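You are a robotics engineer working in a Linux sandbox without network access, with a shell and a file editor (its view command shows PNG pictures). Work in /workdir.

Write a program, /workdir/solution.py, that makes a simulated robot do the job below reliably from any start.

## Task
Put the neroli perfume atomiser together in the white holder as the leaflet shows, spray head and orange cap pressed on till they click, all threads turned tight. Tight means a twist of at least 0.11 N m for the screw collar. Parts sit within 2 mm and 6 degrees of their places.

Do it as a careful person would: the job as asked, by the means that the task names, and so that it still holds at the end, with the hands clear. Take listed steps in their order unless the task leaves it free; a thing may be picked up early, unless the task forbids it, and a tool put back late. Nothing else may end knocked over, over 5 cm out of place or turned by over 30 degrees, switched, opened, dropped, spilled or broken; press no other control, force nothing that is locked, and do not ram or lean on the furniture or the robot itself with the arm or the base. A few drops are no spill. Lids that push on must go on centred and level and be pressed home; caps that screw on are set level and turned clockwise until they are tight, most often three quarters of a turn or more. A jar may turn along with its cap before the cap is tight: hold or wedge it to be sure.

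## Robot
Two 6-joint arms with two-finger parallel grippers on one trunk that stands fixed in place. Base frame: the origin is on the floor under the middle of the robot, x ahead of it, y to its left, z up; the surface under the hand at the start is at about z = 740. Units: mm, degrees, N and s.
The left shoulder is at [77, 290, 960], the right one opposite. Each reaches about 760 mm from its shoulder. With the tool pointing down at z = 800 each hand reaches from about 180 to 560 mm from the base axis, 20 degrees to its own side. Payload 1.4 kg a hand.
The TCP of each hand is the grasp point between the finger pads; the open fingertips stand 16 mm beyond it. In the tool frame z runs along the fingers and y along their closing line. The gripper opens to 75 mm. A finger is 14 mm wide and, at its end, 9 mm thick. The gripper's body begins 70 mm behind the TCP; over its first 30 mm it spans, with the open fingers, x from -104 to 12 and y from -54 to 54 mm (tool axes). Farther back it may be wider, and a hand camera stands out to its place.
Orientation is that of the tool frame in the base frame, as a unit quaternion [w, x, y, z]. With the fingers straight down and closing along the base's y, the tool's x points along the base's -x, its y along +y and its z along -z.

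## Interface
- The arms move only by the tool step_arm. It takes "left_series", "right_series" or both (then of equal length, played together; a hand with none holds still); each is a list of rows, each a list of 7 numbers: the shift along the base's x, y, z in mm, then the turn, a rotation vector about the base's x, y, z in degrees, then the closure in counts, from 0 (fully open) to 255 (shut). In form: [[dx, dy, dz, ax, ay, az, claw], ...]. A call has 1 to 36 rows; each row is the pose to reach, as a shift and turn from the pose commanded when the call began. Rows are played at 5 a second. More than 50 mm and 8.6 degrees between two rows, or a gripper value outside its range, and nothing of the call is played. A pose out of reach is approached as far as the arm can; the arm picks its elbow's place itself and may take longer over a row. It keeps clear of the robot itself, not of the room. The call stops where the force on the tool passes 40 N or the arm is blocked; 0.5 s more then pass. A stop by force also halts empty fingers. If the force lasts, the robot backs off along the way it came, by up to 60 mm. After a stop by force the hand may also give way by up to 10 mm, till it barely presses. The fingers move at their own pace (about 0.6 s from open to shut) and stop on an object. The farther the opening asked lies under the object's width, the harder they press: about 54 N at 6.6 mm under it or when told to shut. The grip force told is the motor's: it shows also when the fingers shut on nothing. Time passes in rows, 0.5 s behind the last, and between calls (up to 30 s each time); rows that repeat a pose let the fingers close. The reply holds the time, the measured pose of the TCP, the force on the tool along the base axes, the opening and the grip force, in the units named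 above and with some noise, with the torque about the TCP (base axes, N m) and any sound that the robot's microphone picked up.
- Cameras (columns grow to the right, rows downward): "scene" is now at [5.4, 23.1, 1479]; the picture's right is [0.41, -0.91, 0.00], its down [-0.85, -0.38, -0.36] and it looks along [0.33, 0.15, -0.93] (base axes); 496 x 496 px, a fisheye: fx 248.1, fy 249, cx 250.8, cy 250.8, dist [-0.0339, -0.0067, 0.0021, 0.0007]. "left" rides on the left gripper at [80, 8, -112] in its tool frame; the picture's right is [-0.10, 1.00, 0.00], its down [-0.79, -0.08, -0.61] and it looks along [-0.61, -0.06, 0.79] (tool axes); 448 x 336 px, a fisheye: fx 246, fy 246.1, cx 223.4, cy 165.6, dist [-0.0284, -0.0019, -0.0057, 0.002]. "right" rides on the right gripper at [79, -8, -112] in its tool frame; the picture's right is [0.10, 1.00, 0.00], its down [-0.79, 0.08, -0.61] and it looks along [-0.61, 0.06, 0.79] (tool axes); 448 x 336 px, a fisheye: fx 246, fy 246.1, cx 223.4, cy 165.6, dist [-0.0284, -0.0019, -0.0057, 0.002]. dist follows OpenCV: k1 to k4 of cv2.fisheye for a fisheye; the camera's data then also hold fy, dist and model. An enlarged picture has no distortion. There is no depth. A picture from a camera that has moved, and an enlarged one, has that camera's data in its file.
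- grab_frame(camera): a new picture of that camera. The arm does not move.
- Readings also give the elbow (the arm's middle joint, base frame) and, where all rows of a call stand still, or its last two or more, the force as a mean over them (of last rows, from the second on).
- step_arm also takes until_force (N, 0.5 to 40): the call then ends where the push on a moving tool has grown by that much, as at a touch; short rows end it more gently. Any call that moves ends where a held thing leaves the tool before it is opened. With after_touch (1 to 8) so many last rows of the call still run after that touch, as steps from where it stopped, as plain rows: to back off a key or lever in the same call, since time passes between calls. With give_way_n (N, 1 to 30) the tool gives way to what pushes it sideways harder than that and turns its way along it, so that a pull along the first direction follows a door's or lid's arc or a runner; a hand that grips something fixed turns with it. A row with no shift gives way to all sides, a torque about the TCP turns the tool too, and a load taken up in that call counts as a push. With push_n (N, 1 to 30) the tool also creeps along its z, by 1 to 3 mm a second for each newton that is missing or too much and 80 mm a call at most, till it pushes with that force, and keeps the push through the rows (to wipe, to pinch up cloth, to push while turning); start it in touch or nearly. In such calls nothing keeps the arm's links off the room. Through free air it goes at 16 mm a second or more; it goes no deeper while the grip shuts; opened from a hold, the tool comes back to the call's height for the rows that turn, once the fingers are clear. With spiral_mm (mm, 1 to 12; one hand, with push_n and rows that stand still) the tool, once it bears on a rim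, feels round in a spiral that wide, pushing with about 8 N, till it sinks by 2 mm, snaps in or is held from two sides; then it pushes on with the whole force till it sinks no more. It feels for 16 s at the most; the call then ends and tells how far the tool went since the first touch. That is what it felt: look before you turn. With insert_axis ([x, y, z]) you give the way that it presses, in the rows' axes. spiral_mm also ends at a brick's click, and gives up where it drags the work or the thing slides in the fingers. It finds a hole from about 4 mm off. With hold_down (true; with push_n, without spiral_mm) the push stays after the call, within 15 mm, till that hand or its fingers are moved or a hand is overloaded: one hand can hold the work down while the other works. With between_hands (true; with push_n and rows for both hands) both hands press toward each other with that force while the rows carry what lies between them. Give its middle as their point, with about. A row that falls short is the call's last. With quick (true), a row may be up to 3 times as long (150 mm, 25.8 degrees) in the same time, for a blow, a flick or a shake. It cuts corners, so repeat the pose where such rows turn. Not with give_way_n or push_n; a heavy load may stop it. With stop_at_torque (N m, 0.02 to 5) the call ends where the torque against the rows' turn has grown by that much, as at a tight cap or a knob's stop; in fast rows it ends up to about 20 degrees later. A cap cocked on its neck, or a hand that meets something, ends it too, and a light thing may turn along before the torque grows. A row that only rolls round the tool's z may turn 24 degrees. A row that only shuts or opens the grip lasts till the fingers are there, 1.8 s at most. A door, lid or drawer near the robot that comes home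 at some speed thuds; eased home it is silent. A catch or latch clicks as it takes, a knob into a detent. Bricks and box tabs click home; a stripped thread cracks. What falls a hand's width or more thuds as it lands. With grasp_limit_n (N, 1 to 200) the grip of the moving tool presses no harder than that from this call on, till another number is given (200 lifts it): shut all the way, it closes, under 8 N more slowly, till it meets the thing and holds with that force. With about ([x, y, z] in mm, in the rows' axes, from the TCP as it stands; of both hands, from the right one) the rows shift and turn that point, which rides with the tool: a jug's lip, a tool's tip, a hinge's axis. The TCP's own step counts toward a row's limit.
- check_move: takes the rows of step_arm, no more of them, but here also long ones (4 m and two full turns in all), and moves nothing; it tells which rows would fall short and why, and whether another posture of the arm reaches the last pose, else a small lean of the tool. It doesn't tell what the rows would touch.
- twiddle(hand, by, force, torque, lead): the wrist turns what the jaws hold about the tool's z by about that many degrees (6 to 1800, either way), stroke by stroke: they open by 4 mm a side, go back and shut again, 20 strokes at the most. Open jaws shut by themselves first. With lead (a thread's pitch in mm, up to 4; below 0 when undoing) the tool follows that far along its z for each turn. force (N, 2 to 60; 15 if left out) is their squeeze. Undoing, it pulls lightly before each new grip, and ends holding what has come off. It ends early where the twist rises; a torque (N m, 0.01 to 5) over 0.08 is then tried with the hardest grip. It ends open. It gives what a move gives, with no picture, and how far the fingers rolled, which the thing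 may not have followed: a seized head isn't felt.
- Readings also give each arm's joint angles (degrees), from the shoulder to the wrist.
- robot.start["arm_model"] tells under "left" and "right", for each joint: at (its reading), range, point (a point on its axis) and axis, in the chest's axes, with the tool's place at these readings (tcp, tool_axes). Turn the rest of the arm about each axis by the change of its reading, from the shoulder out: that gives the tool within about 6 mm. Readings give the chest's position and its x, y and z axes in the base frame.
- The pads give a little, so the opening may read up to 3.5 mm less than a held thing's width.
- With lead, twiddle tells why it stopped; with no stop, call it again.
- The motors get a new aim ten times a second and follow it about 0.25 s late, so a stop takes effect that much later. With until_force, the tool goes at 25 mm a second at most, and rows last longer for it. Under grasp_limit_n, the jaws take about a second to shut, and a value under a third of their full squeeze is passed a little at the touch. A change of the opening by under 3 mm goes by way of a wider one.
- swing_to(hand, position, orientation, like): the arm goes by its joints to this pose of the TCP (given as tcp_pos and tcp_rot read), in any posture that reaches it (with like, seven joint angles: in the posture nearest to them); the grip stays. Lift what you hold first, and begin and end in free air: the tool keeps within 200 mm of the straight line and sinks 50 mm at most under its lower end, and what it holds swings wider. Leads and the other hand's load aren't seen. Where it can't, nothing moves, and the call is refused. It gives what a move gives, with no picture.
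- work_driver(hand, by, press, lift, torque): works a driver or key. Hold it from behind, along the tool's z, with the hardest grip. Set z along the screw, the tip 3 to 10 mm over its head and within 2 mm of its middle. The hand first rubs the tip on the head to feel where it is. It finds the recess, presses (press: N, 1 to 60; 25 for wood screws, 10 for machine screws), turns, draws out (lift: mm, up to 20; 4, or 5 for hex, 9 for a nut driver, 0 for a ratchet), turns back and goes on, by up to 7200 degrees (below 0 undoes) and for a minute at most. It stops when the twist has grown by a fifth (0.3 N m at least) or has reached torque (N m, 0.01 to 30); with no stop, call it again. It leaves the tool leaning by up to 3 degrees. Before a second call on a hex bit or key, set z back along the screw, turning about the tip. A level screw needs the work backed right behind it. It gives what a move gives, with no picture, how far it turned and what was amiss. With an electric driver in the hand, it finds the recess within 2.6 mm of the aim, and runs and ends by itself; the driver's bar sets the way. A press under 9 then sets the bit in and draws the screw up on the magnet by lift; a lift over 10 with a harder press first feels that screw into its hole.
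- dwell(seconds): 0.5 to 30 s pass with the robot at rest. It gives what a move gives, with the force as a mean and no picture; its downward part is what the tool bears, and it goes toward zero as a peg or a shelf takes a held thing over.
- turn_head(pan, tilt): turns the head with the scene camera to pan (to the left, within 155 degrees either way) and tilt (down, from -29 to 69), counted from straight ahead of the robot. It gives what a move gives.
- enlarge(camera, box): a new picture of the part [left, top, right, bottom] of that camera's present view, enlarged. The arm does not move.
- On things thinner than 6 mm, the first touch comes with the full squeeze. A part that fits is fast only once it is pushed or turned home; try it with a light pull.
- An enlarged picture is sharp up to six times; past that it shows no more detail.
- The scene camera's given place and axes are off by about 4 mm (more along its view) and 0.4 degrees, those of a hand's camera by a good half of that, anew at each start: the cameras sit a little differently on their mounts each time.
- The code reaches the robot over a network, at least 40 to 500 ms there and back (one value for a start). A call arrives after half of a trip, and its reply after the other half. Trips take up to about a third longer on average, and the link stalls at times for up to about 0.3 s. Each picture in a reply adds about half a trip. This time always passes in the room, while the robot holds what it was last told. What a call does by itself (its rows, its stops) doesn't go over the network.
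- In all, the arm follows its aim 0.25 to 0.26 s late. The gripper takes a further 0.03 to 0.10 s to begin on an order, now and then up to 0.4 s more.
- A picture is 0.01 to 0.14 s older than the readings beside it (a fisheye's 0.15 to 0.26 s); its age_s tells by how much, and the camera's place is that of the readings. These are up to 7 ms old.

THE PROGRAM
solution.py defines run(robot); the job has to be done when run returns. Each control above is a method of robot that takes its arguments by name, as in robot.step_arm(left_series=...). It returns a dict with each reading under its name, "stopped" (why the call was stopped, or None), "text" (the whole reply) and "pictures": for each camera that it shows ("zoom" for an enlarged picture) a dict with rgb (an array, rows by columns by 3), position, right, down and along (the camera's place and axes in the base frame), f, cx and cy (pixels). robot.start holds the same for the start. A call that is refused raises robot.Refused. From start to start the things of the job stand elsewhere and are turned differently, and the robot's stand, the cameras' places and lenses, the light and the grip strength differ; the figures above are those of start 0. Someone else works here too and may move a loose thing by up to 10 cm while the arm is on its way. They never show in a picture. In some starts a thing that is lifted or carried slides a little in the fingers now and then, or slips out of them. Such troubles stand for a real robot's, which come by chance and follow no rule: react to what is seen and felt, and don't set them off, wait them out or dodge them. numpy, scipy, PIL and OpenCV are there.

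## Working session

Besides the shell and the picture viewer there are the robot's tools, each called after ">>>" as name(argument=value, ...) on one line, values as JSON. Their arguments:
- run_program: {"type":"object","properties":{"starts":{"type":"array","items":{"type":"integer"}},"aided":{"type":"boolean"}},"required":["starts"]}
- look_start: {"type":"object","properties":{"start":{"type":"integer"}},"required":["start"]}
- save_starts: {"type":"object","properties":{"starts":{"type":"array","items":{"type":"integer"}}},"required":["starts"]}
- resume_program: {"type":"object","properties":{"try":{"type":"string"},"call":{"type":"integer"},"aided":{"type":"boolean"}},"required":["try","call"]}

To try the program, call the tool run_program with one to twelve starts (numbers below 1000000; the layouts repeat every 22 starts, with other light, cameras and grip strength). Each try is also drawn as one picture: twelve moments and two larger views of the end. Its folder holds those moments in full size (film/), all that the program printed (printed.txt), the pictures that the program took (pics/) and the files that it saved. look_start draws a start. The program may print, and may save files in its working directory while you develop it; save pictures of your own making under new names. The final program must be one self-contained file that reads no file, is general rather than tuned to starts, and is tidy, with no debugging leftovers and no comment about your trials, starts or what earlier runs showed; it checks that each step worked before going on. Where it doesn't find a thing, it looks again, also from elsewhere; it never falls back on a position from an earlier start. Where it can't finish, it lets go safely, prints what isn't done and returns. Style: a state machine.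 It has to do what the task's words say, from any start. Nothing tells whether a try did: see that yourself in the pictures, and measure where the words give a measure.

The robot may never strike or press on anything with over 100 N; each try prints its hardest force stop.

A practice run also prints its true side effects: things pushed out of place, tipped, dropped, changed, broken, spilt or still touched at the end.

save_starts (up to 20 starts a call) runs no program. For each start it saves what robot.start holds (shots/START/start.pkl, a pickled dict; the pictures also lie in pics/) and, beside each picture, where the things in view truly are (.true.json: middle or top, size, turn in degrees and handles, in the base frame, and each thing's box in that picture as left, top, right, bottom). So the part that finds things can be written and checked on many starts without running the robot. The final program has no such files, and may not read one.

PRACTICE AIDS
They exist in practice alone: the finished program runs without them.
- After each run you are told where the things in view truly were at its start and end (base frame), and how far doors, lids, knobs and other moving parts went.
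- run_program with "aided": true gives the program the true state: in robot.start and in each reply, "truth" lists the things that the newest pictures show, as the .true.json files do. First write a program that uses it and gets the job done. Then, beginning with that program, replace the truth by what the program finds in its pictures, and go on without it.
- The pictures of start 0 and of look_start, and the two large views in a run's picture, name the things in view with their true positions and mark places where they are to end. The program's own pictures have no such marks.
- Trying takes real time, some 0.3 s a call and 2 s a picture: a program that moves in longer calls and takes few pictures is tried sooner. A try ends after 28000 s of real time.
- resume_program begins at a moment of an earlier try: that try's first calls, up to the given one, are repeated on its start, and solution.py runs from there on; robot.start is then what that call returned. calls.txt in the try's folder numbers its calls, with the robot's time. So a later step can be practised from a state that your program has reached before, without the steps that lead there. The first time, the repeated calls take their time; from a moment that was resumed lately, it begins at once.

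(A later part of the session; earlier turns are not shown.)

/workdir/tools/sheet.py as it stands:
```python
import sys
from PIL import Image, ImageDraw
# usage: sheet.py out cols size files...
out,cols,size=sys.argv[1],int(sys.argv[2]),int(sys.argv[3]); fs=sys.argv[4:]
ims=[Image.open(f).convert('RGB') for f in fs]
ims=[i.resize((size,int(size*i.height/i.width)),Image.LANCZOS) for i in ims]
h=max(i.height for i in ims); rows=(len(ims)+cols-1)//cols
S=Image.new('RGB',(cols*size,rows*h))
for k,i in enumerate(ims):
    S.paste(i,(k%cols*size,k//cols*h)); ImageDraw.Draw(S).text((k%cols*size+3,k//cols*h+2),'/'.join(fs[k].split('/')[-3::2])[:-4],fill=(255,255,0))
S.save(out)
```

```bash
cd /workdir; grep -E "fit pump|^hover|^inserted|fit white" runs/029_start163/log.txt | awk '($1>=100 && $1<=250) || /^hover|^inserted/' | sed -n 6,44p | cut -c1-125; tools/py tools/sheet.py /tmp/a.png 4 400 runs/029_start163/ov_16[01]_* runs/029_start163/ov_17[67]_*; sed -n '/^def fit_shape/,/^def search_shape/p' src/b_vision.py
```

```text
  124 fit white holder s=0.79 n=492 d=[ 0.6  0.2  0.1 -0.2 -0.1  0.1] sig=[1.2 1.2 1.1 0.3 0.3 0.3] f=639 dist=215
  125 fit pump s=0.70 n=140 d=[ 0.5 -0.2 -0.4  0.1  0.1  0. ] sig=[2.5 1.9 3.  2.5 3.3 1.2] f=869 dist=155
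hover [ 0.5 -1.2 81.9  0.2  0.2 -9.5]
  134 fit white holder s=0.79 n=519 d=[ 0.1  0.6 -0.2 -0.1  0.   0.1] sig=[0.8 0.9 0.8 0.3 0.3 0.2] f=592 dist=197
  135 fit pump s=0.76 n=65 d=[ 0.9 -0.7 -0.6  0.9  1.3  0. ] sig=[2.5 1.9 3.  2.5 3.3 1.2] f=869 dist=155
inserted 2.2241389772828746 [ 1.6 -1.6 58.9  0.9  1.  -9.4] pump [153.9  30.8]
  140 fit white holder s=0.80 n=475 d=[-0.4 -0.9  0.3 -0.2 -0.  -0.1] sig=[0.9 0.9 0.9 0.3 0.3 0.2] f=638 dist=217
  141 fit pump s=0.84 n=130 d=[ 1.8 -1.1 -1.  -0.4 -0.8  0. ] sig=[2.5 1.9 3.  2.5 3.3 1.2] f=853 dist=157
hover [ 2.4 -1.1 82.7 -0.4 -0.9 -9.1]
  154 fit white holder s=0.76 n=517 d=[ 0.4  0.7 -0.3 -0.   0.   0.1] sig=[0.9 0.9 0.9 0.3 0.3 0.2] f=598 dist=199
  155 fit pump s=0.76 n=69 d=[ 0.1 -0.1 -0.3 -0.1 -0.2  0. ] sig=[2.5 2.  3.  2.5 3.3 1.2] f=879 dist=159
inserted 3.4274237433951846 [ 2.9 -1.9 61.  -0.4 -0.6 -9.2] pump [153.9  30.8]
  160 fit white holder s=0.78 n=497 d=[-0.7 -1.2  0.1 -0.2  0.  -0.1] sig=[0.9 0.9 0.8 0.2 0.3 0.2] f=646 dist=219
  161 fit pump s=0.87 n=134 d=[ 0.4 -0.2 -0.3  0.1  0.1  0. ] sig=[2.5 2.  3.  2.5 3.3 1.2] f=882 dist=159
hover [ 1.9 -0.3 82.6  0.2 -0.  -9.2]
  176 fit white holder s=0.75 n=521 d=[-0.3  0.4 -0.3 -0.  -0.   0. ] sig=[0.9 0.9 0.9 0.3 0.3 0.2] f=599 dist=199
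  177 fit pump s=0.78 n=69 d=[ 0.2 -0.2 -0.2 -0.3 -0.2 -0. ] sig=[2.6 2.  3.  2.5 3.3 1.2] f=889 dist=160
inserted 3.5118985897276804 [ 2.3 -2.6 59.5 -0.4 -0.7 -9.2] pump [153.9  30.8]
  183 fit white holder s=0.78 n=495 d=[ 0.9  0.3  0.1 -0.  -0.1  0.1] sig=[0.9 0.9 0.9 0.3 0.3 0.2] f=647 dist=220
  184 fit pump s=0.83 n=136 d=[-0.4  0.2  0.3  0.5  0.8  0. ] sig=[2.6 2.  3.  2.5 3.3 1.2] f=889 dist=160
hover [ 0.1 -1.1 83.4  0.5  0.6 -9.5]
  199 fit white holder s=0.74 n=517 d=[-0.4 -0.6 -0.1 -0.1 -0.   0. ] sig=[0.9 0.9 0.9 0.3 0.3 0.2] f=600 dist=200
  200 fit pump s=0.84 n=99 d=[ 0.5 -0.3 -0.3 -0.6 -1.   0. ] sig=[2.6 2.  3.  2.5 3.3 1.2] f=879 dist=160
inserted 4.12193004482335 [ 3.4 -2.3 61.3 -1.  -1.4 -9.5] pump [153.9  30.8]
  206 fit white holder s=0.74 n=502 d=[-0.6 -0.5 -0.1 -0.1  0.  -0. ] sig=[0.9 0.9 0.9 0.3 0.3 0.2] f=650 dist=220
  207 fit pump s=0.85 n=134 d=[-0.4  0.2  0.3  0.3  0.4 -0. ] sig=[2.6 2.  3.  2.5 3.3 1.2] f=892 dist=160
hover [ 0.4 -0.3 83.5  0.3  0.2 -9.4]
  219 fit white holder s=0.76 n=520 d=[ 0.   0.4 -0.1 -0.  -0.   0. ] sig=[0.9 0.9 0.9 0.3 0.3 0.2] f=599 dist=199
  220 fit pump s=0.71 n=69 d=[ 0.3 -0.3 -0.3 -0.4 -0.4  0. ] sig=[2.6 2.  3.  2.5 3.3 1.2] f=889 dist=160
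inserted 3.1427558794855335 [ 2.  -2.4 59.1 -0.7 -0.9 -9.3] pump [153.9  30.8]
  225 fit white holder s=0.78 n=497 d=[ 0.8  0.3  0.1 -0.  -0.1  0.1] sig=[0.9 0.9 0.8 0.2 0.3 0.2] f=647 dist=220
  226 fit pump s=0.86 n=134 d=[-0.4  0.3  0.4  0.5  0.6 -0. ] sig=[2.6 2.  3.  2.5 3.3 1.2] f=892 dist=160
hover [ 0.2 -1.4 83.1  0.4  0.6 -9.2]
  235 fit white holder s=0.74 n=520 d=[-0.3 -0.3 -0.1 -0.1  0.   0. ] sig=[0.9 0.9 0.8 0.2 0.3 0.2] f=596 dist=198
  236 fit pump s=0.75 n=69 d=[ 0.2 -0.2 -0.3 -0.3 -0.5  0. ] sig=[2.6 2.  3.  2.5 3.3 1.2] f=879 dist=160
inserted 4.234887505479012 [ 3.1 -2.9 59.4 -0.6 -1.  -9.3] pump [153.9  30.8]
  243 fit white holder s=0.74 n=498 d=[ 0.3  0.3 -0.1 -0.  -0.   0.1] sig=[0.9 0.9 0.9 0.3 0.3 0.2] f=647 dist=219
  244 fit pump s=0.82 n=136 d=[-0.3  0.2  0.2  0.4  0.8  0. ] sig=[2.6 2.  3.  2.5 3.3 1.2] f=889 dist=160
hover [ 0.3 -0.4 82.5  0.3  0.6 -9.3]
def fit_shape(pictures, shape, frame, prior, blockers=(), reaches=(8, 5, 3, 2, 2)):
    """Fit a shape to the edges in pictures from one place; prior(frame) gives residuals in sigmas."""
    nudges = [twist(step) for step in np.eye(6) * 1e-3]
    damping = np.diag([1e-6] * 5 + [1e-6 if shape.lines else 1e6])
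    result = Fit(frame)
    for reach in reaches:
        sets = []
        for picture in pictures:
            points, pixels, normals, numbers = visible_edges(picture, shape, frame, blockers)
            if len(points) > 3:
                offsets, weight = match_edges(picture, shape, pixels, normals, numbers, reach)
                sets.append((picture, points, pixels + normals * offsets[:, None], normals, weight))
        if not sets:
            return Fit(frame)
        found = np.concatenate([entry[4] for entry in sets])

        def misses(candidate):
            return np.concatenate([((picture.project(carry(candidate, points)) - targets) * normals).sum(axis=1)
                                   for picture, points, targets, normals, _ in sets])

        for _ in range(4):
            miss, pull = misses(frame), prior(frame)
            slope = np.array([misses(frame @ nudge) - miss for nudge in nudges]).T * 1e3
            slope[:, 5] *= bool(shape.lines)
            pull_slope = np.array([prior(frame @ nudge) - pull for nudge in nudges]).T * 1e3
            weight = found / (1 + (miss / (0.3 * reach)) ** 2) ** 2 / max(1.0, found.sum() / 30)
            information = slope.T @ (slope * weight[:, None])
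            step = np.linalg.solve(information + pull_slope.T @ pull_slope + damping,
                                   -slope.T @ (weight * miss) - pull_slope.T @ pull)
            frame = frame @ twist(step)
        support = float((found * (np.abs(misses(frame)) < 1.0)).mean())
        result = Fit(frame, support, len(found), information)
    return result


def near(frame, spread):
    """A prior that keeps a pose near this one, with a covariance in its own axes (mm and degrees)."""
    back, scale = inverse(frame), np.linalg.inv(np.linalg.cholesky(spread))
    return lambda candidate: scale @ twist_of(back @ candidate)


def variances(*sigmas):
    return np.diag(np.square(sigmas, dtype=float))


def search_shape(picture, shape, frames, window, blockers=(), count=4, blur=1.5):
```

View /tmp/a.png

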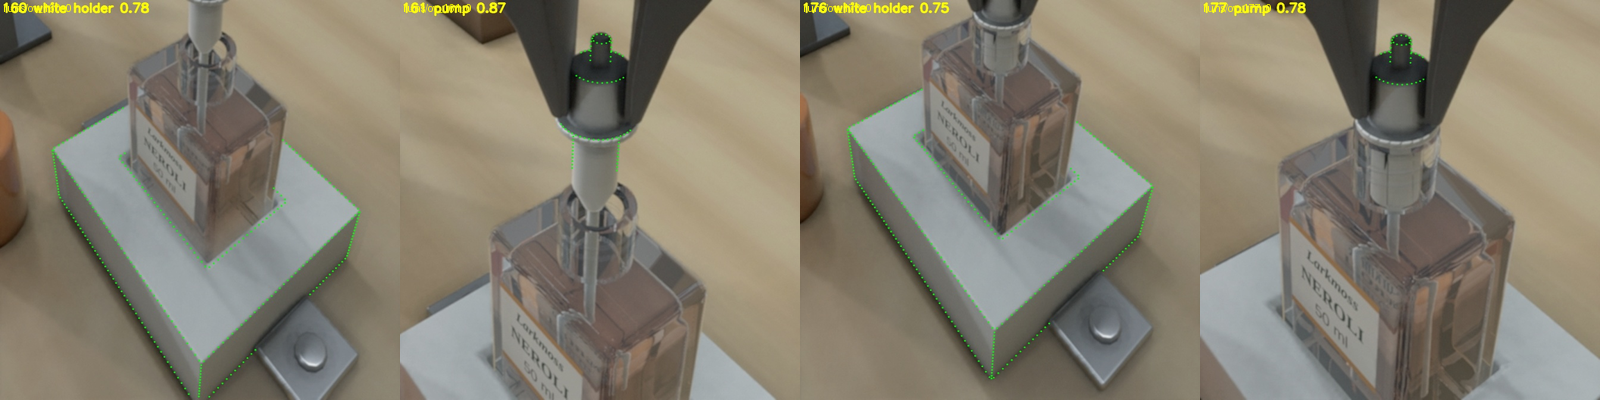

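```bash
cd /workdir; wc -l src/*.py; ls; cat tools/mk.sh tools/dev.sh
```

```text
   111 src/a_geom.py
   258 src/b_vision.py
    86 src/c_arm.py
   143 src/d_parts.py
   339 src/e_survey.py
   328 src/f_hand.py
   343 src/g_plan.py
   631 src/h_job.py
    10 src/i_run.py
  2249 total
__pycache__
data
exp
pics
runs
shots
solution.py
src
start0
tools
#!/bin/bash
cd /workdir; cat "$@" > solution.py; python3 -m py_compile solution.py
#!/bin/bash
cd /workdir; tools/mk.sh src/[a-h]_*.py exp/dev.py "$@"
```

```bash
cd /workdir; cat src/h_job.py
```

```text
# ---------------------------------------------------------------- the job

FIXED = variances(0.01, 0.01, 0.01, 0.01, 0.01, 0.01)
TIGHT, PITCH = 0.2, 3.0


def parked(side, work_bearing=0.0):
    """A pose out of the head's view of the work; within the robot's own width, unless the work lies on this side."""
    yaw = SIDES[side] * (34 + np.clip(SIDES[side] * work_bearing, 0, 40))
    return pose(arm_base(side) + turn(Z * yaw) @ (195, 0, 60), hand_axes(yaw))


class Job:
    """The state machine. Each state is a method that returns the name of the next."""

    def __init__(self, robot):
        self.robot = robot
        self.hands = [Hand(robot, side) for side in SIDES]
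        self.lookout = Lookout(robot)
        self.todo = list(PARTS)
        self.places, self.others, self.spots = {}, None, None
        self.hand = self.choice = self.in_the_way = self.stand_home = None
        # The parts that may lie any way, with a point near each, and the spots where a part was wrongly seen.
        self.fallen, self.misses = {}, collections.defaultdict(list)
        # For each of these parts, the views of it since it was last touched.
        self.views = collections.defaultdict(list)
        # The last overview without the known things, and for each gripped part where else its colour was to be seen.
        self.backdrop, self.lookalikes = None, {}
        self.fastened = False
        self.attempts = collections.Counter()
        self.retreats = 0

    @property
    def part(self):
        return self.in_the_way or self.todo[0]

    @property
    def fitted(self):
        return [part for part in PARTS if part not in self.todo]

    @property
    def axis(self):
        """Where the present part is to go on."""
        return self.places[PUMP if self.todo[0] in (COLLAR, HEAD) else HOLDER][:2, 3]

    @property
    def pump_in_stand(self):
        return PUMP in self.todo and PUMP in self.places and stands(self.places[PUMP])

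    def on_work(self, place):
        return stands(place) and np.linalg.norm(place[:2, 3] - self.axis) < 8

    def attempt(self, what, limit):
        """Count a try at something for the present part; how many there were before."""
        self.attempts[self.part, what] += 1
        if self.attempts[self.part, what] > limit:
            raise Hopeless(f"{limit} tries to {what} the {self.part.name} failed")
        return self.attempts[self.part, what] - 1

    def nearest_hand(self, point):
        return min(self.hands, key=lambda hand: np.linalg.norm(point - arm_base(hand.side)))

    def clearance(self, *without):
        return Clearance(self.others, {thing: place for thing, place in self.places.items() if thing not in without})

    def planner(self, part=None, places=None):
        return Planner(self.hands, part or self.part, places or self.places, self.fitted, self.others, self.spots)

    def clearing_plans(self, thing, limit):
        """Plans that shift this loose thing, so that taking the present part then costs less than the limit."""
        places = {other: place for other, place in self.places.items() if other is not PUMP or not self.pump_in_stand}
        at, place, mover = places[thing], places[self.part], self.planner(thing, places)
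        cost, hand, grip, tool, width = mover.easiest(at)
        if thing is STAND:
            spots = [self.stand_home[:2] + turn(Z * angle)[:2, 0] * 32 for angle in range(0, 360, 30)]
        else:
            spots = sorted(mover.spots, key=lambda spot: np.linalg.norm(spot - at[:2, 3]))[:6]
        foot = np.array(list(itertools.product(*[np.linspace(-1, 1, 9) * thing.half_size[0]] * 2, [3])))
        for spot in spots if cost < limit else ():
            shift = pose((*(spot - at[:2, 3]), 0))
            if mover.on_table.gaps(carry(shift @ at, foot))[2] > 0:
                after = self.planner(places={**places, thing: shift @ at}).outlook(place)
                total = after + max(cost, mover.cost(hand, shift @ tool, width, mover.on_table, 70)) / 2
                if total < limit:
                    yield Plan(total, hand, grip, facing(at) + grip.yaw, grip.lean, spot)

    def movable(self):
        """The loose things near the present part, each with the gain for which it is worth shifting."""
        gains = {part: 20 for part in self.todo[1:] if part is not PUMP}
        if self.stand_home is not None and not (self.part is PUMP and self.pump_in_stand):
            gains[STAND] = 40 if self.pump_in_stand else 5
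        return {thing: gain for thing, gain in gains.items() if thing in self.places and stands(self.places[thing])
                and np.linalg.norm((self.places[thing] - self.places[self.part])[:2, 3]) < (170 if thing is STAND else 90)}

    # ---- moves

    def travel(self, goal, within=3.0):
        """Go to the goal, over all that stands in the way."""
        hand = self.hand
        points = hand_points(round(hand.width))
        if hand.held:
            points = np.r_[points, carry(hand.grip, np.concatenate(blocks_of(hand.held)))]
        clearance, start = self.clearance(hand.held), hand.tool
        distance, angle = gap_between(start, goal)
        far = distance > 200 and not hand.held
        level, pace, margin = 0.0, 20.0 if hand.held else 40.0, min(8 + distance / 10 + angle / 5, 27)
        for tool in way_between(hand.side, start, goal, np.linspace(0, 1, 25)):
            placed = carry(tool, points)
            lowest = placed[:, 2].min()
            lack = max(min(margin - clearance.gaps(placed)[3 + (margin > 20)], CARRY_Z + 25 - lowest), far * (CARRY_Z - lowest))
            if lack > 0:
                level = max(level, tool[2, 3] + lack)
        if level > min(start[2, 3], goal[2, 3]):
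            up, down = (way_up(hand.side, tool, max(0, level - tool[2, 3])) for tool in (start, goal))
            for tool in up + down[::-1]:
                if max(gap_between(tool, hand.tool)) > 6:
                    hand.reach(tool, within=3.5, pace=pace, tries=2)
        hand.reach(goal, within, pace)

    def park(self):
        if self.hand is not None:
            self.travel(parked(self.hand.side, heading(self.places[HOLDER][:3, 3])), within=25)
        self.hand = None

    def take_up(self, hand):
        """Work with this hand. Its first look is at its own fingers and the holder, which ties its readings to the table."""
        if hand is not self.hand:
            self.park()
        self.hand = hand
        if hand.width < 70:
            hand.open(75)
        if not hand.anchored:
            self.travel(self.planner().view_of_work(hand), within=10)
            hand.calibrate()
            self.see_holder()
            hand.anchored = True

    def let_go(self):
        """Open the fingers and lift them clear of the part between them."""
        hand = self.hand
        top = hand.held.levels(hand.tool @ hand.grip)[1] if hand.held else self.part.levels(self.places[self.part])[1]
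        hand.open(hand.width + 2 * SPARE)
        hand.lift(top + 12 - hand.tool[2, 3] - tips_level(hand.tool[:3, :3]))

    def withdraw(self):
        """Loosen the fingers and rise to carrying height."""
        hand = self.hand
        hand.open(hand.width + 2 * SPARE if hand.held or hand.grip_force > 2 else hand.width)
        hand.lift(max(CARRY_Z + 20 - hand.tool[2, 3], 20))

    def aligned(self, height, shift=(0, 0)):
        """The tool's pose that holds the part upright on the axis of the work, this high over the holder."""
        hand, holder = self.hand, self.places[HOLDER]
        axes = hand_axes(self.choice.yaw, self.choice.lean)
        axes = turn_between(axes @ hand.grip[:3, 2], Z) @ axes
        if self.part.period:
            axes = turn(Z * wrap(heading(holder[:3, 0]) - heading(axes @ hand.grip[:3, 0]), 180)) @ axes
        return pose(np.r_[self.axis + shift, holder[2, 3] + height] - axes @ hand.grip[:3, 3], axes)

    def stroke(self, yaws):
        """Turn the gripped collar clockwise through these yaws, the last way to its seat in steps; whether it is tight."""
        hand, place = self.hand, self.places[COLLAR]
        tools = [about(place[:3, 3], turn(Z * (yaw - yaws[0]))) @ hand.tool for yaw in yaws]
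        loose = (place[2, 3] - self.places[HOLDER][2, 3] - COLLAR.seat - 0.7) / PITCH * 360
        swift = max(1, sum(yaws[0] - yaw < loose for yaw in yaws))
        hand.follow(tools[:swift], push=3)
        for tool in tools[swift:]:
            before = hand.torque[2]
            hand.follow([tool] * 3, push=2)
            if hand.torque[2] > TIGHT and before > 0.75 * TIGHT:
                return True
        return False

    # ---- looks

    def see_holder(self):
        """Tie the hand to the holder; it may do without that once."""
        hand, before = self.hand, self.hand.saw_holder
        hand.saw_holder = hand.look_at(HOLDER, self.places, FIXED) is not None
        if not (hand.saw_holder or before):
            raise Trouble("the holder isn't seen")

    def see_held(self, picture=None):
        if not self.hand.look_at_held(self.places, picture):
            raise Trouble(f"the {self.part.name} isn't seen in the fingers")

    def see_work(self):
        """Measure the held part and the work below it; how far the part is off the work's axis, and how high."""
        hand, part = self.hand, self.part
        self.see_holder()
        points = carry(hand.grip, part.corners())
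        if part in (COLLAR, HEAD):
            points = np.r_[points, carry(inverse(hand.tool) @ self.places[PUMP], PUMP.corners() * (1, 1, 0) + 5 * Z)]
        picture = hand.picture(carry(inverse(hand.mount), points), 6)
        self.see_held(picture)
        if part in (COLLAR, HEAD):
            pump = hand.look_at(PUMP, self.places, variances(0.6, 0.6, 0.2, 0.2, 0.2, 0.1), picture, enough=80)
            if pump is not None:
                self.places[PUMP] = upright((*pump[:2, 3], self.places[PUMP][2, 3]))
        place = (hand.tool @ hand.grip)[:3, 3]
        return np.linalg.norm(place[:2] - self.axis), place[2] - self.places[HOLDER][2, 3]

    def see_fitted(self):
        """How high over the holder the part sits on the work, or None if it isn't seen there."""
        part = self.part
        self.see_holder()
        for doubt in (variances(0.5, 0.5, 3, 0.7, 0.7, 0.7), variances(1.5, 1.5, 6, 4, 4, 3)):
            place = self.hand.look_at(part, self.places, doubt, least=0.4)
            if place is not None and part.seat - 4 < place[2, 3] - self.places[HOLDER][2, 3] < part.caught + 7:
                self.places[part][2, 3] = place[2, 3]
                return place[2, 3] - self.places[HOLDER][2, 3]
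        return None

    def find(self, part, camera, candidates):
        """Look closely at these spots, each with its weight, for the part; whether it was found."""
        known = {thing: place for thing, place in self.places.items() if thing is not part}
        best, least = None, 0.4
        for middle, weight in candidates:
            picture = camera.close_up(middle, 25 + 0.6 * np.ptp(part.span)) if weight > least else None
            sightings = locate_part(picture, part, middle, known, part in self.fallen) if picture else []
            if sightings and sightings[0].worth * weight > least:
                best, least = (picture, sightings), sightings[0].worth * weight
            if least > 0.65:
                break
        if best:
            self.places[part] = self.weigh(part, *best, known)
        return bool(best)

    def weigh(self, part, picture, sightings, known):
        """The part's pose by these sightings; that of a fallen part also by earlier views of it at the same spot."""
        surest = sightings[0]
        if part not in self.fallen or (part is PUMP and stands(surest.place)):
            return surest.place
        earlier = [(other, place) for other, place in self.views[part] if gap_between(other.pose, picture.pose)[0] > 30
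                   and np.linalg.norm(carry(place - surest.place, part.middle)) < 32][-3:]
        places = [sighting.place for sighting in sightings if sighting.worth > 0.7 * surest.worth]
        place = likeliest(part, places + [place for _, place in earlier], earlier + [(picture, surest.place)], known)
        self.views[part] = earlier + [(picture, place)]
        return place

    def find_among(self, part, camera, overview):
        """Look for the part wherever the overview has its colour, and for the pump in its stand; less so where it was missed."""
        candidates = [(self.places[STAND][:3, 3] + 89 * Z, 1.0)] if part is PUMP and STAND in self.places else []
        if part is not PUMP or part in self.fallen:
            rest = overview.without(self.places, [hand for hand in self.hands if hand is not camera])
            around = self.fallen.get(part, self.places[HOLDER][:3, 3])
            candidates += rest.candidates(part, around, part in self.fallen, self.lookalikes.get(part, 0))
        missed = np.reshape(self.misses[part], (-1, 3))
        return self.find(part, camera, [(middle, weight * 0.7 ** (np.linalg.norm((missed - middle)[:, :2], axis=1) < 30).sum())
                                        for middle, weight in candidates])

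    def find_again(self, part):
        """Whether the part is still at its place, as far as the head can see that place."""
        if part not in self.places:
            return False
        place = self.places[part]
        outline = carry(place, part.corners() * (1, 1, 0) + Z * part.span[1] / 2)
        hidden = self.clearance(part, STAND).hidden_share(self.lookout.lens.pose[:3, 3], outline)
        if not (self.on_work(place) or hidden > 0.25 or self.find(part, self.lookout, [(outline.mean(axis=0), 1.0)])):
            self.lose(part, place[:3, 3])
        return part in self.places

    def unmap(self, part):
        """Take out of the map of heights what this part was taken for while its place was unknown."""
        corners = carry(self.places[part], part.corners())
        top = corners[:, 2].max()
        own = cv2.dilate(footprint(corners), disc((12 + (top - TABLE_Z) / 2) / CELL))
        self.others = np.where((own > 0) & (self.others < top + 20), np.float32(TABLE_Z), self.others)

    def lose(self, part, point):
        """Forget the part's place: it may lie any way round this point."""
        self.places.pop(part, None)
        if part is STAND:
            self.stand_home = None
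        else:
            self.fallen[part] = point

    def miss(self, why):
        """The hand doesn't find the part where it was seen."""
        middle = carry(self.places[self.part], self.part.middle)
        self.misses[self.part].append(middle)
        self.lose(self.part, middle)
        raise Trouble(why)

    # ---- states

    def start(self):
        for hand in self.hands:
            hand.reach(parked(hand.side), within=25)
        holder = self.lookout.find_holder()
        if holder is None:
            self.attempt("find the holder for", 2)
            return "start"
        self.places[HOLDER] = holder
< truncated lines 297-334 >
...      self.unmap(part)
                return "plan"
        return "search"

    def inspect(self):
        """Look whether the part has come to sit on the work."""
        self.take_up(self.hand or self.nearest_hand(self.places[HOLDER][:3, 3]))
        self.travel(self.planner().view_of_work(self.hand), within=10)
        self.places[self.part] = raised(self.places[HOLDER], self.part.seat + 2)
        return "verify"

    def plan(self):
        """Choose how to take the part; first make room for that, if there is too little."""
        self.in_the_way = None
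        part, place, planner = self.part, self.places[self.part], self.planner()
        before = self.attempt("reach", 18)
        self.choice = planner.best(place)
        log('plan', self.choice and (self.choice.cost, self.choice.hand.side, *self.choice[2:]), 'tilt', tilt_of(place))
        cost = self.choice.cost if self.choice else 1000
        clearings = [(plan.cost + gain, thing, plan) for thing, gain in self.movable().items() if cost > gain + 9 and before < 5
                     for plan in self.clearing_plans(thing, planner.outlook(place) - gain)]
        if clearings:
            _, self.in_the_way, self.choice = min(clearings, key=lambda clearing: clearing[0])
            log('clearing', self.in_the_way.name, self.choice.cost, self.choice.hand.side, *self.choice[2:])
            if self.in_the_way is STAND and self.pump_in_stand:
                del self.places[PUMP]
        elif cost > 30 and not self.on_work(place) and np.ptp(part.levels(place)) < 60 and (lies(place) or part is not CAP):
            shove = min(planner.shoves(place), key=lambda plan: plan.cost, default=None)
            log('shove', shove and (shove.cost, shove.hand.side, shove.grip), planner.pick_cost(place))
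            if shove and shove.cost + 8 < planner.pick_cost(place):
                self.choice = shove
        if self.choice is None or self.choice.cost > 260:
            raise Hopeless(f"no hand can take the {self.part.name} where it is")
        self.take_up(self.choice.hand)
        return "approach"

    def approach(self):
        """Come over the part, and measure it from high up and from close by."""
        hand, part, grip, planned = self.hand, self.part, self.choice.grip, self.places[self.part]
        self.travel(view_pose(hand.side, tool_for(part, planned, grip)), within=10)
        if part in self.fallen and not self.on_work(planned) and not (part is PUMP and stands(planned)):
            if not self.find(part, hand, [(carry(planned, part.middle), 1.2)]):
                self.miss(f"what was taken for the {part.name} is something else")
        for unsure in (8, 2):
            expected = self.places[part]
            level = not lies(expected) and not self.on_work(expected)
            rise, lean = (0.3, 0.1) if level else (unsure / 3, unsure / 2)
            doubt = doubt_of(expected, unsure, unsure, rise, lean, lean, unsure)
            place = hand.look_at(part, self.places, doubt, enough=40 * (unsure < 8))
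            if place is None:
                self.miss(f"the {part.name} isn't where it was seen")
            if level and stands(place) and stands(expected):
                place = upright((*place[:2, 3], expected[2, 3]), facing(place))
                if part is PUMP and STAND in self.places:
                    self.places[STAND][:2, 3] = place[:2, 3]
            self.places[part] = place
            tool = tool_for(part, place, grip)
            if max(angle_between(place[:3, 2], planned[:3, 2]), *gap_between(tool, tool_for(part, planned, grip))) > 25:
                self.unmap(part)
                return "plan"
            hover = raised(tool, part.levels(place)[1] + 10 - tool[2, 3] - tips_level(tool[:3, :3]))
            if unsure == 8:
                hand.open(opening_for(part, place, grip))
                self.travel(hover, within=2.5)
        hand.reach(hover, within=2.5)
        return "shove" if isinstance(grip, Shove) else "grasp"

    def shove(self):
        """Push the part out of a tight spot."""
        hand, part, place, shove = self.hand, self.part, self.places[self.part], self.choice.grip
        start, way = tool_behind(part, place, shove), way_of(place, shove)
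        hand.lower(start)
        if hand.tool[2, 3] > start[2, 3] + 4:
            raise Trouble(f"the fingers met something beside the {part.name}")
        for length in np.linspace(0, shove.length + 5, 6)[1:]:
            if hand.move(pose(length * way) @ start, pace=4, push=0, until_force=10)["stopped"]:
                break
        hand.move(pose(-6 * way) @ hand.tool, pace=4, push=0)
        self.views.pop(part, None)
        self.lose(part, carry(place, part.middle) + length * way)
        self.withdraw()
        return "survey"

    def grasp(self):
        hand, part, place = self.hand, self.part, self.places[self.part]
        goal = tool_for(part, place, self.choice.grip)
        narrowest, widest = grip_widths(part, place, goal)
        hand.lower(goal)
        log('at grasp', twist_of(inverse(goal) @ hand.tool))
        if hand.tool[2, 3] > goal[2, 3] + max(4, 0.5 * part.pad_depth):
            raise Trouble(f"the fingers met something beside the {part.name}")
        self.views.pop(part, None)
        hand.shut(part.squeeze)
        if not narrowest - 3.5 < hand.width < widest + 1.6:
            if self.on_work(place):
                self.miss(f"the {part.name} isn't on the work")
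            raise Trouble(f"the fingers didn't close on the {part.name}")
        self.lookalikes[part] = self.backdrop.lookalikes(part)
        hand.held, hand.grip, hand.held_width = part, inverse(hand.tool) @ place, hand.width
        hand.clicked = self.fastened = self.fastened and self.on_work(place) and part not in (FLASK, PUMP)
        hand.grip[1, 3] -= carry(hand.grip, part.middle)[1]
        if self.on_work(place):
            return "judge"
        hand.lift(14 - part.span[0] * stands(place))
        self.see_held()
        return "carry" if self.choice.spot is None else "set_down"

    def set_down(self):
        """Put the part on the chosen spot of the table."""
        hand, part, choice = self.hand, self.part, self.choice
        self.travel(raised(set_down_pose(part, hand.grip, choice.yaw, choice.lean, choice.spot), 25))
        hand.look_at_held(self.places)
        hand.lower(raised(set_down_pose(part, hand.grip, choice.yaw, choice.lean, choice.spot), -6), step=4)
        self.places[part] = hand.tool @ hand.grip
        if part is not STAND:
            self.fallen[part] = carry(self.places[part], part.middle)
        log('set down', part.levels(self.places[part]), tilt_of(self.places[part]))
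        self.let_go()
        return "finish" if self.retreats else "survey"

    def carry(self):
        self.travel(self.aligned(self.part.clear + 12))
        self.see_work()
        return "insert"

    def insert(self):
        """Lower the part onto the work; each new try aims a little differently."""
        hand, part = self.hand, self.part
        before = self.attempt("insert", 26)
        if before % 9 == 8 and part is not PUMP:
            return "put_aside"
        shift = turn(Z * (self.choice.yaw + 144 * before))[:2, 0] * 0.2 * (before % 9)
        above = self.aligned(part.entry + 4, shift)
        if hand.tool[2, 3] > above[2, 3] + 10:
            hand.reach(self.aligned(part.clear + 5), within=2, pace=10, tries=3)
            hand.lower(above)
        hand.reach(above, within=1.2, pace=10, tries=3)
        self.see_work()
        log('hover', twist_of(inverse(self.places[HOLDER]) @ hand.tool @ hand.grip))
        hand.reach(self.aligned(part.entry + 2.5, shift), within=0.9, pace=10)
        hand.lower(self.aligned(part.seat - 0.5, shift), step=3.5, urge=1.5)
        hand.stay(push=1)
        return "judge"

    def judge(self):
        """See whether the held part has entered its fit."""
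        part = self.part
        off, height = self.see_work()
        log('inserted', off, twist_of(inverse(self.places[HOLDER]) @ self.hand.tool @ self.hand.grip), 'pump', twist_of(inverse(self.places[HOLDER]) @ self.places.get(PUMP, np.eye(4)))[:2])
        play = (1.8 if part in (PUMP, HEAD) else 4) + 0.2 * self.attempts[part, "insert"]
        if not self.hand.clicked and (height > part.caught or off > play):
            return "back_off"
        self.places[part], self.fastened = raised(self.places[HOLDER], height), part in (FLASK, PUMP)
        return {COLLAR: "screw", HEAD: "press", CAP: "press"}.get(part, "release")

    def back_off(self):
        """Lift the part straight off the work, for another try."""
        hand, part = self.hand, self.part
        place = (hand.tool @ hand.grip)[:3, 3]
        height = part.clear if np.linalg.norm(place[:2] - self.axis) > 5 else part.entry
        hand.stay(push=0)
        hand.lift(max(self.places[HOLDER][2, 3] + height + 5 - place[2], 4))
        return "insert"

    def screw(self):
        """Turn the collar, stroke by stroke, till it is down on its seat and the twist has risen."""
        hand, place, now_lean = self.hand, self.places[COLLAR], self.choice.lean
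        hand.held = None
        clearance = self.clearance(*self.fitted, COLLAR)
        lean, yaws = plan_strokes(hand, place, clearance)
        if len(yaws) < 3:
            raise Hopeless("there is no room to turn the collar")
        log('strokes', lean, yaws[0], yaws[-1])
        now = stroke_yaws(hand, place, now_lean, self.choice.yaw, clearance) or [self.choice.yaw]
        for _ in range(6 + 300 // len(yaws)):
            tight = self.stroke(now)
            hand.open(40)
            height = self.see_fitted()
            log('stroke', tight, height, self.robot.truth.get('screw collar', {}).get('yaw'), self.robot.truth.get('screw collar', {}).get('centre'))
            if tight and height is not None and height < COLLAR.seat + 1.2:
                self.fastened = True
                return "release"
            yaw = heading(hand.tool[:3, 1]) - 90
            back = wrap(yaws[0] - yaw - 60) + 60
            shares = np.linspace(0, 1, int(np.hypot(back, lean - now_lean) / 7) + 3)[1:]
            hand.follow([tool_on(COLLAR, place, yaw + back * share, now_lean + (lean - now_lean) * share) for share in shares])
            now_lean, now = lean, yaws
            hand.reach(tool_on(COLLAR, place, yaws[0], lean), within=2, tries=2)
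            hand.shut(COLLAR.squeeze)
            if abs(hand.width - COLLAR.grip_width) > 4:
                raise Trouble("the fingers didn't close on the collar")
        raise Trouble("the collar doesn't get tight")

    def press(self):
        """Push harder, step by step, till the part clicks."""
        hand, start = self.hand, self.hand.reading
        for push in (7, 11, 15, 19, 23):
            if hand.clicked or np.linalg.norm((hand.reading - start)[:2, 3]) > 2 + push / 4:
                break
            if hand.play([start] * 5, push=push)["stopped"]:
                break
        hand.stay(push=1)
        log('pressed', push, hand.clicked)
        self.fastened = hand.clicked
        return "release" if self.fastened else "pull"

    def pull(self):
        """No click was heard; the part is fast all the same if a light pull brings the flask along."""
        hand, start = self.hand, self.hand.tool
        hand.stay(push=0)
        hand.lift(11)
        self.see_holder()
        flask = hand.look_at(FLASK, self.places, variances(0.7, 0.7, 6, 1, 1, 1))
        log('pulled', None if flask is None else flask[2, 3] - self.places[FLASK][2, 3], hand.tool[2, 3] - start[2, 3])
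        if flask is None or flask[2, 3] < self.places[FLASK][2, 3] + 4:
            return "back_off"
        hand.clicked = True
        hand.lower(start, step=4)
        self.fastened = self.see_work()[1] < self.part.seat + 2.6
        return "release"

    def release(self):
        if self.fastened and self.part in (HEAD, CAP):
            self.places[self.part] = raised(self.places[HOLDER], self.part.seat)
        self.let_go()
        return "verify"

    def verify(self):
        """With the fingers clear, see that the part sits on its seat."""
        part = self.part
        height = self.see_fitted()
        log('placed', part.name, height)
        if height is None:
            self.lose(part, self.places[part][:3, 3])
            return "survey"
        if not self.fastened or (height > part.seat + 2.6 and part not in (HEAD, CAP)):
            return "plan"
        self.todo.pop(0)
        self.fastened = False
        for hand in self.hands:
            hand.shunned.clear()
        return "survey" if self.todo else "finish"

    def regain(self):
        """Get clear after a trouble, and go on from what can be seen and felt."""
        hand, part = self.hand, self.part
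        self.attempt("recover", 14)
        if hand is None:
            return "survey" if HOLDER in self.places else "start"
        hand.shunned.append(hand.tool)
        if hand.holding and not hand.clicked:
            hand.stay(push=0)
            hand.lift(30)
            if self.attempt("carry", 6) == 0 or part in (PUMP, STAND):
                return "carry" if self.choice.spot is None else "set_down"
            return "put_aside"
        self.fastened |= hand.holding
        lost, point = hand.held is not None, hand.tool[:3, 3]
        if lost:
            self.lose(part, point)
        elif hand.width < 70 and part is not STAND:
            self.fallen[part] = point
        self.withdraw()
        return "inspect" if lost and not self.in_the_way and np.linalg.norm(point[:2] - self.axis) < 35 else "survey"

    def put_aside(self):
        """Choose a bare spot of the table for the held part."""
        hand, planner = self.hand, self.planner()
        lean = self.choice.grip.lean
        options = list(planner.set_downs(hand, hand.grip, hand.width + 2 * SPARE, lean))
        if not options:
            raise Hopeless(f"there is no room to put the {self.part.name} down")
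        _, yaw, spot = min(options, key=lambda option: option[0])
        self.choice = self.choice._replace(yaw=yaw, lean=lean, spot=spot)
        return "set_down"

    def give_up(self):
        """Set down what is held, on a bare spot or else right where it is, and let go."""
        hand = self.hand
        self.retreats += 1
        if hand is None or self.retreats > 3:
            return "report"
        if hand.holding and not hand.clicked:
            if self.retreats == 1 and not self.on_work(hand.tool @ hand.grip):
                return "put_aside"
            hand.lower(raised(hand.tool, TABLE_Z - hand.tool[2, 3]))
        self.withdraw()
        return "finish"

    def finish(self):
        self.park()
        return "report"

    def report(self):
        if self.todo:
            print("Not done: still to be fitted are the " + ", the ".join(part.name for part in self.todo) + ".")
        else:
            print("Done: the atomiser is put together.")
```

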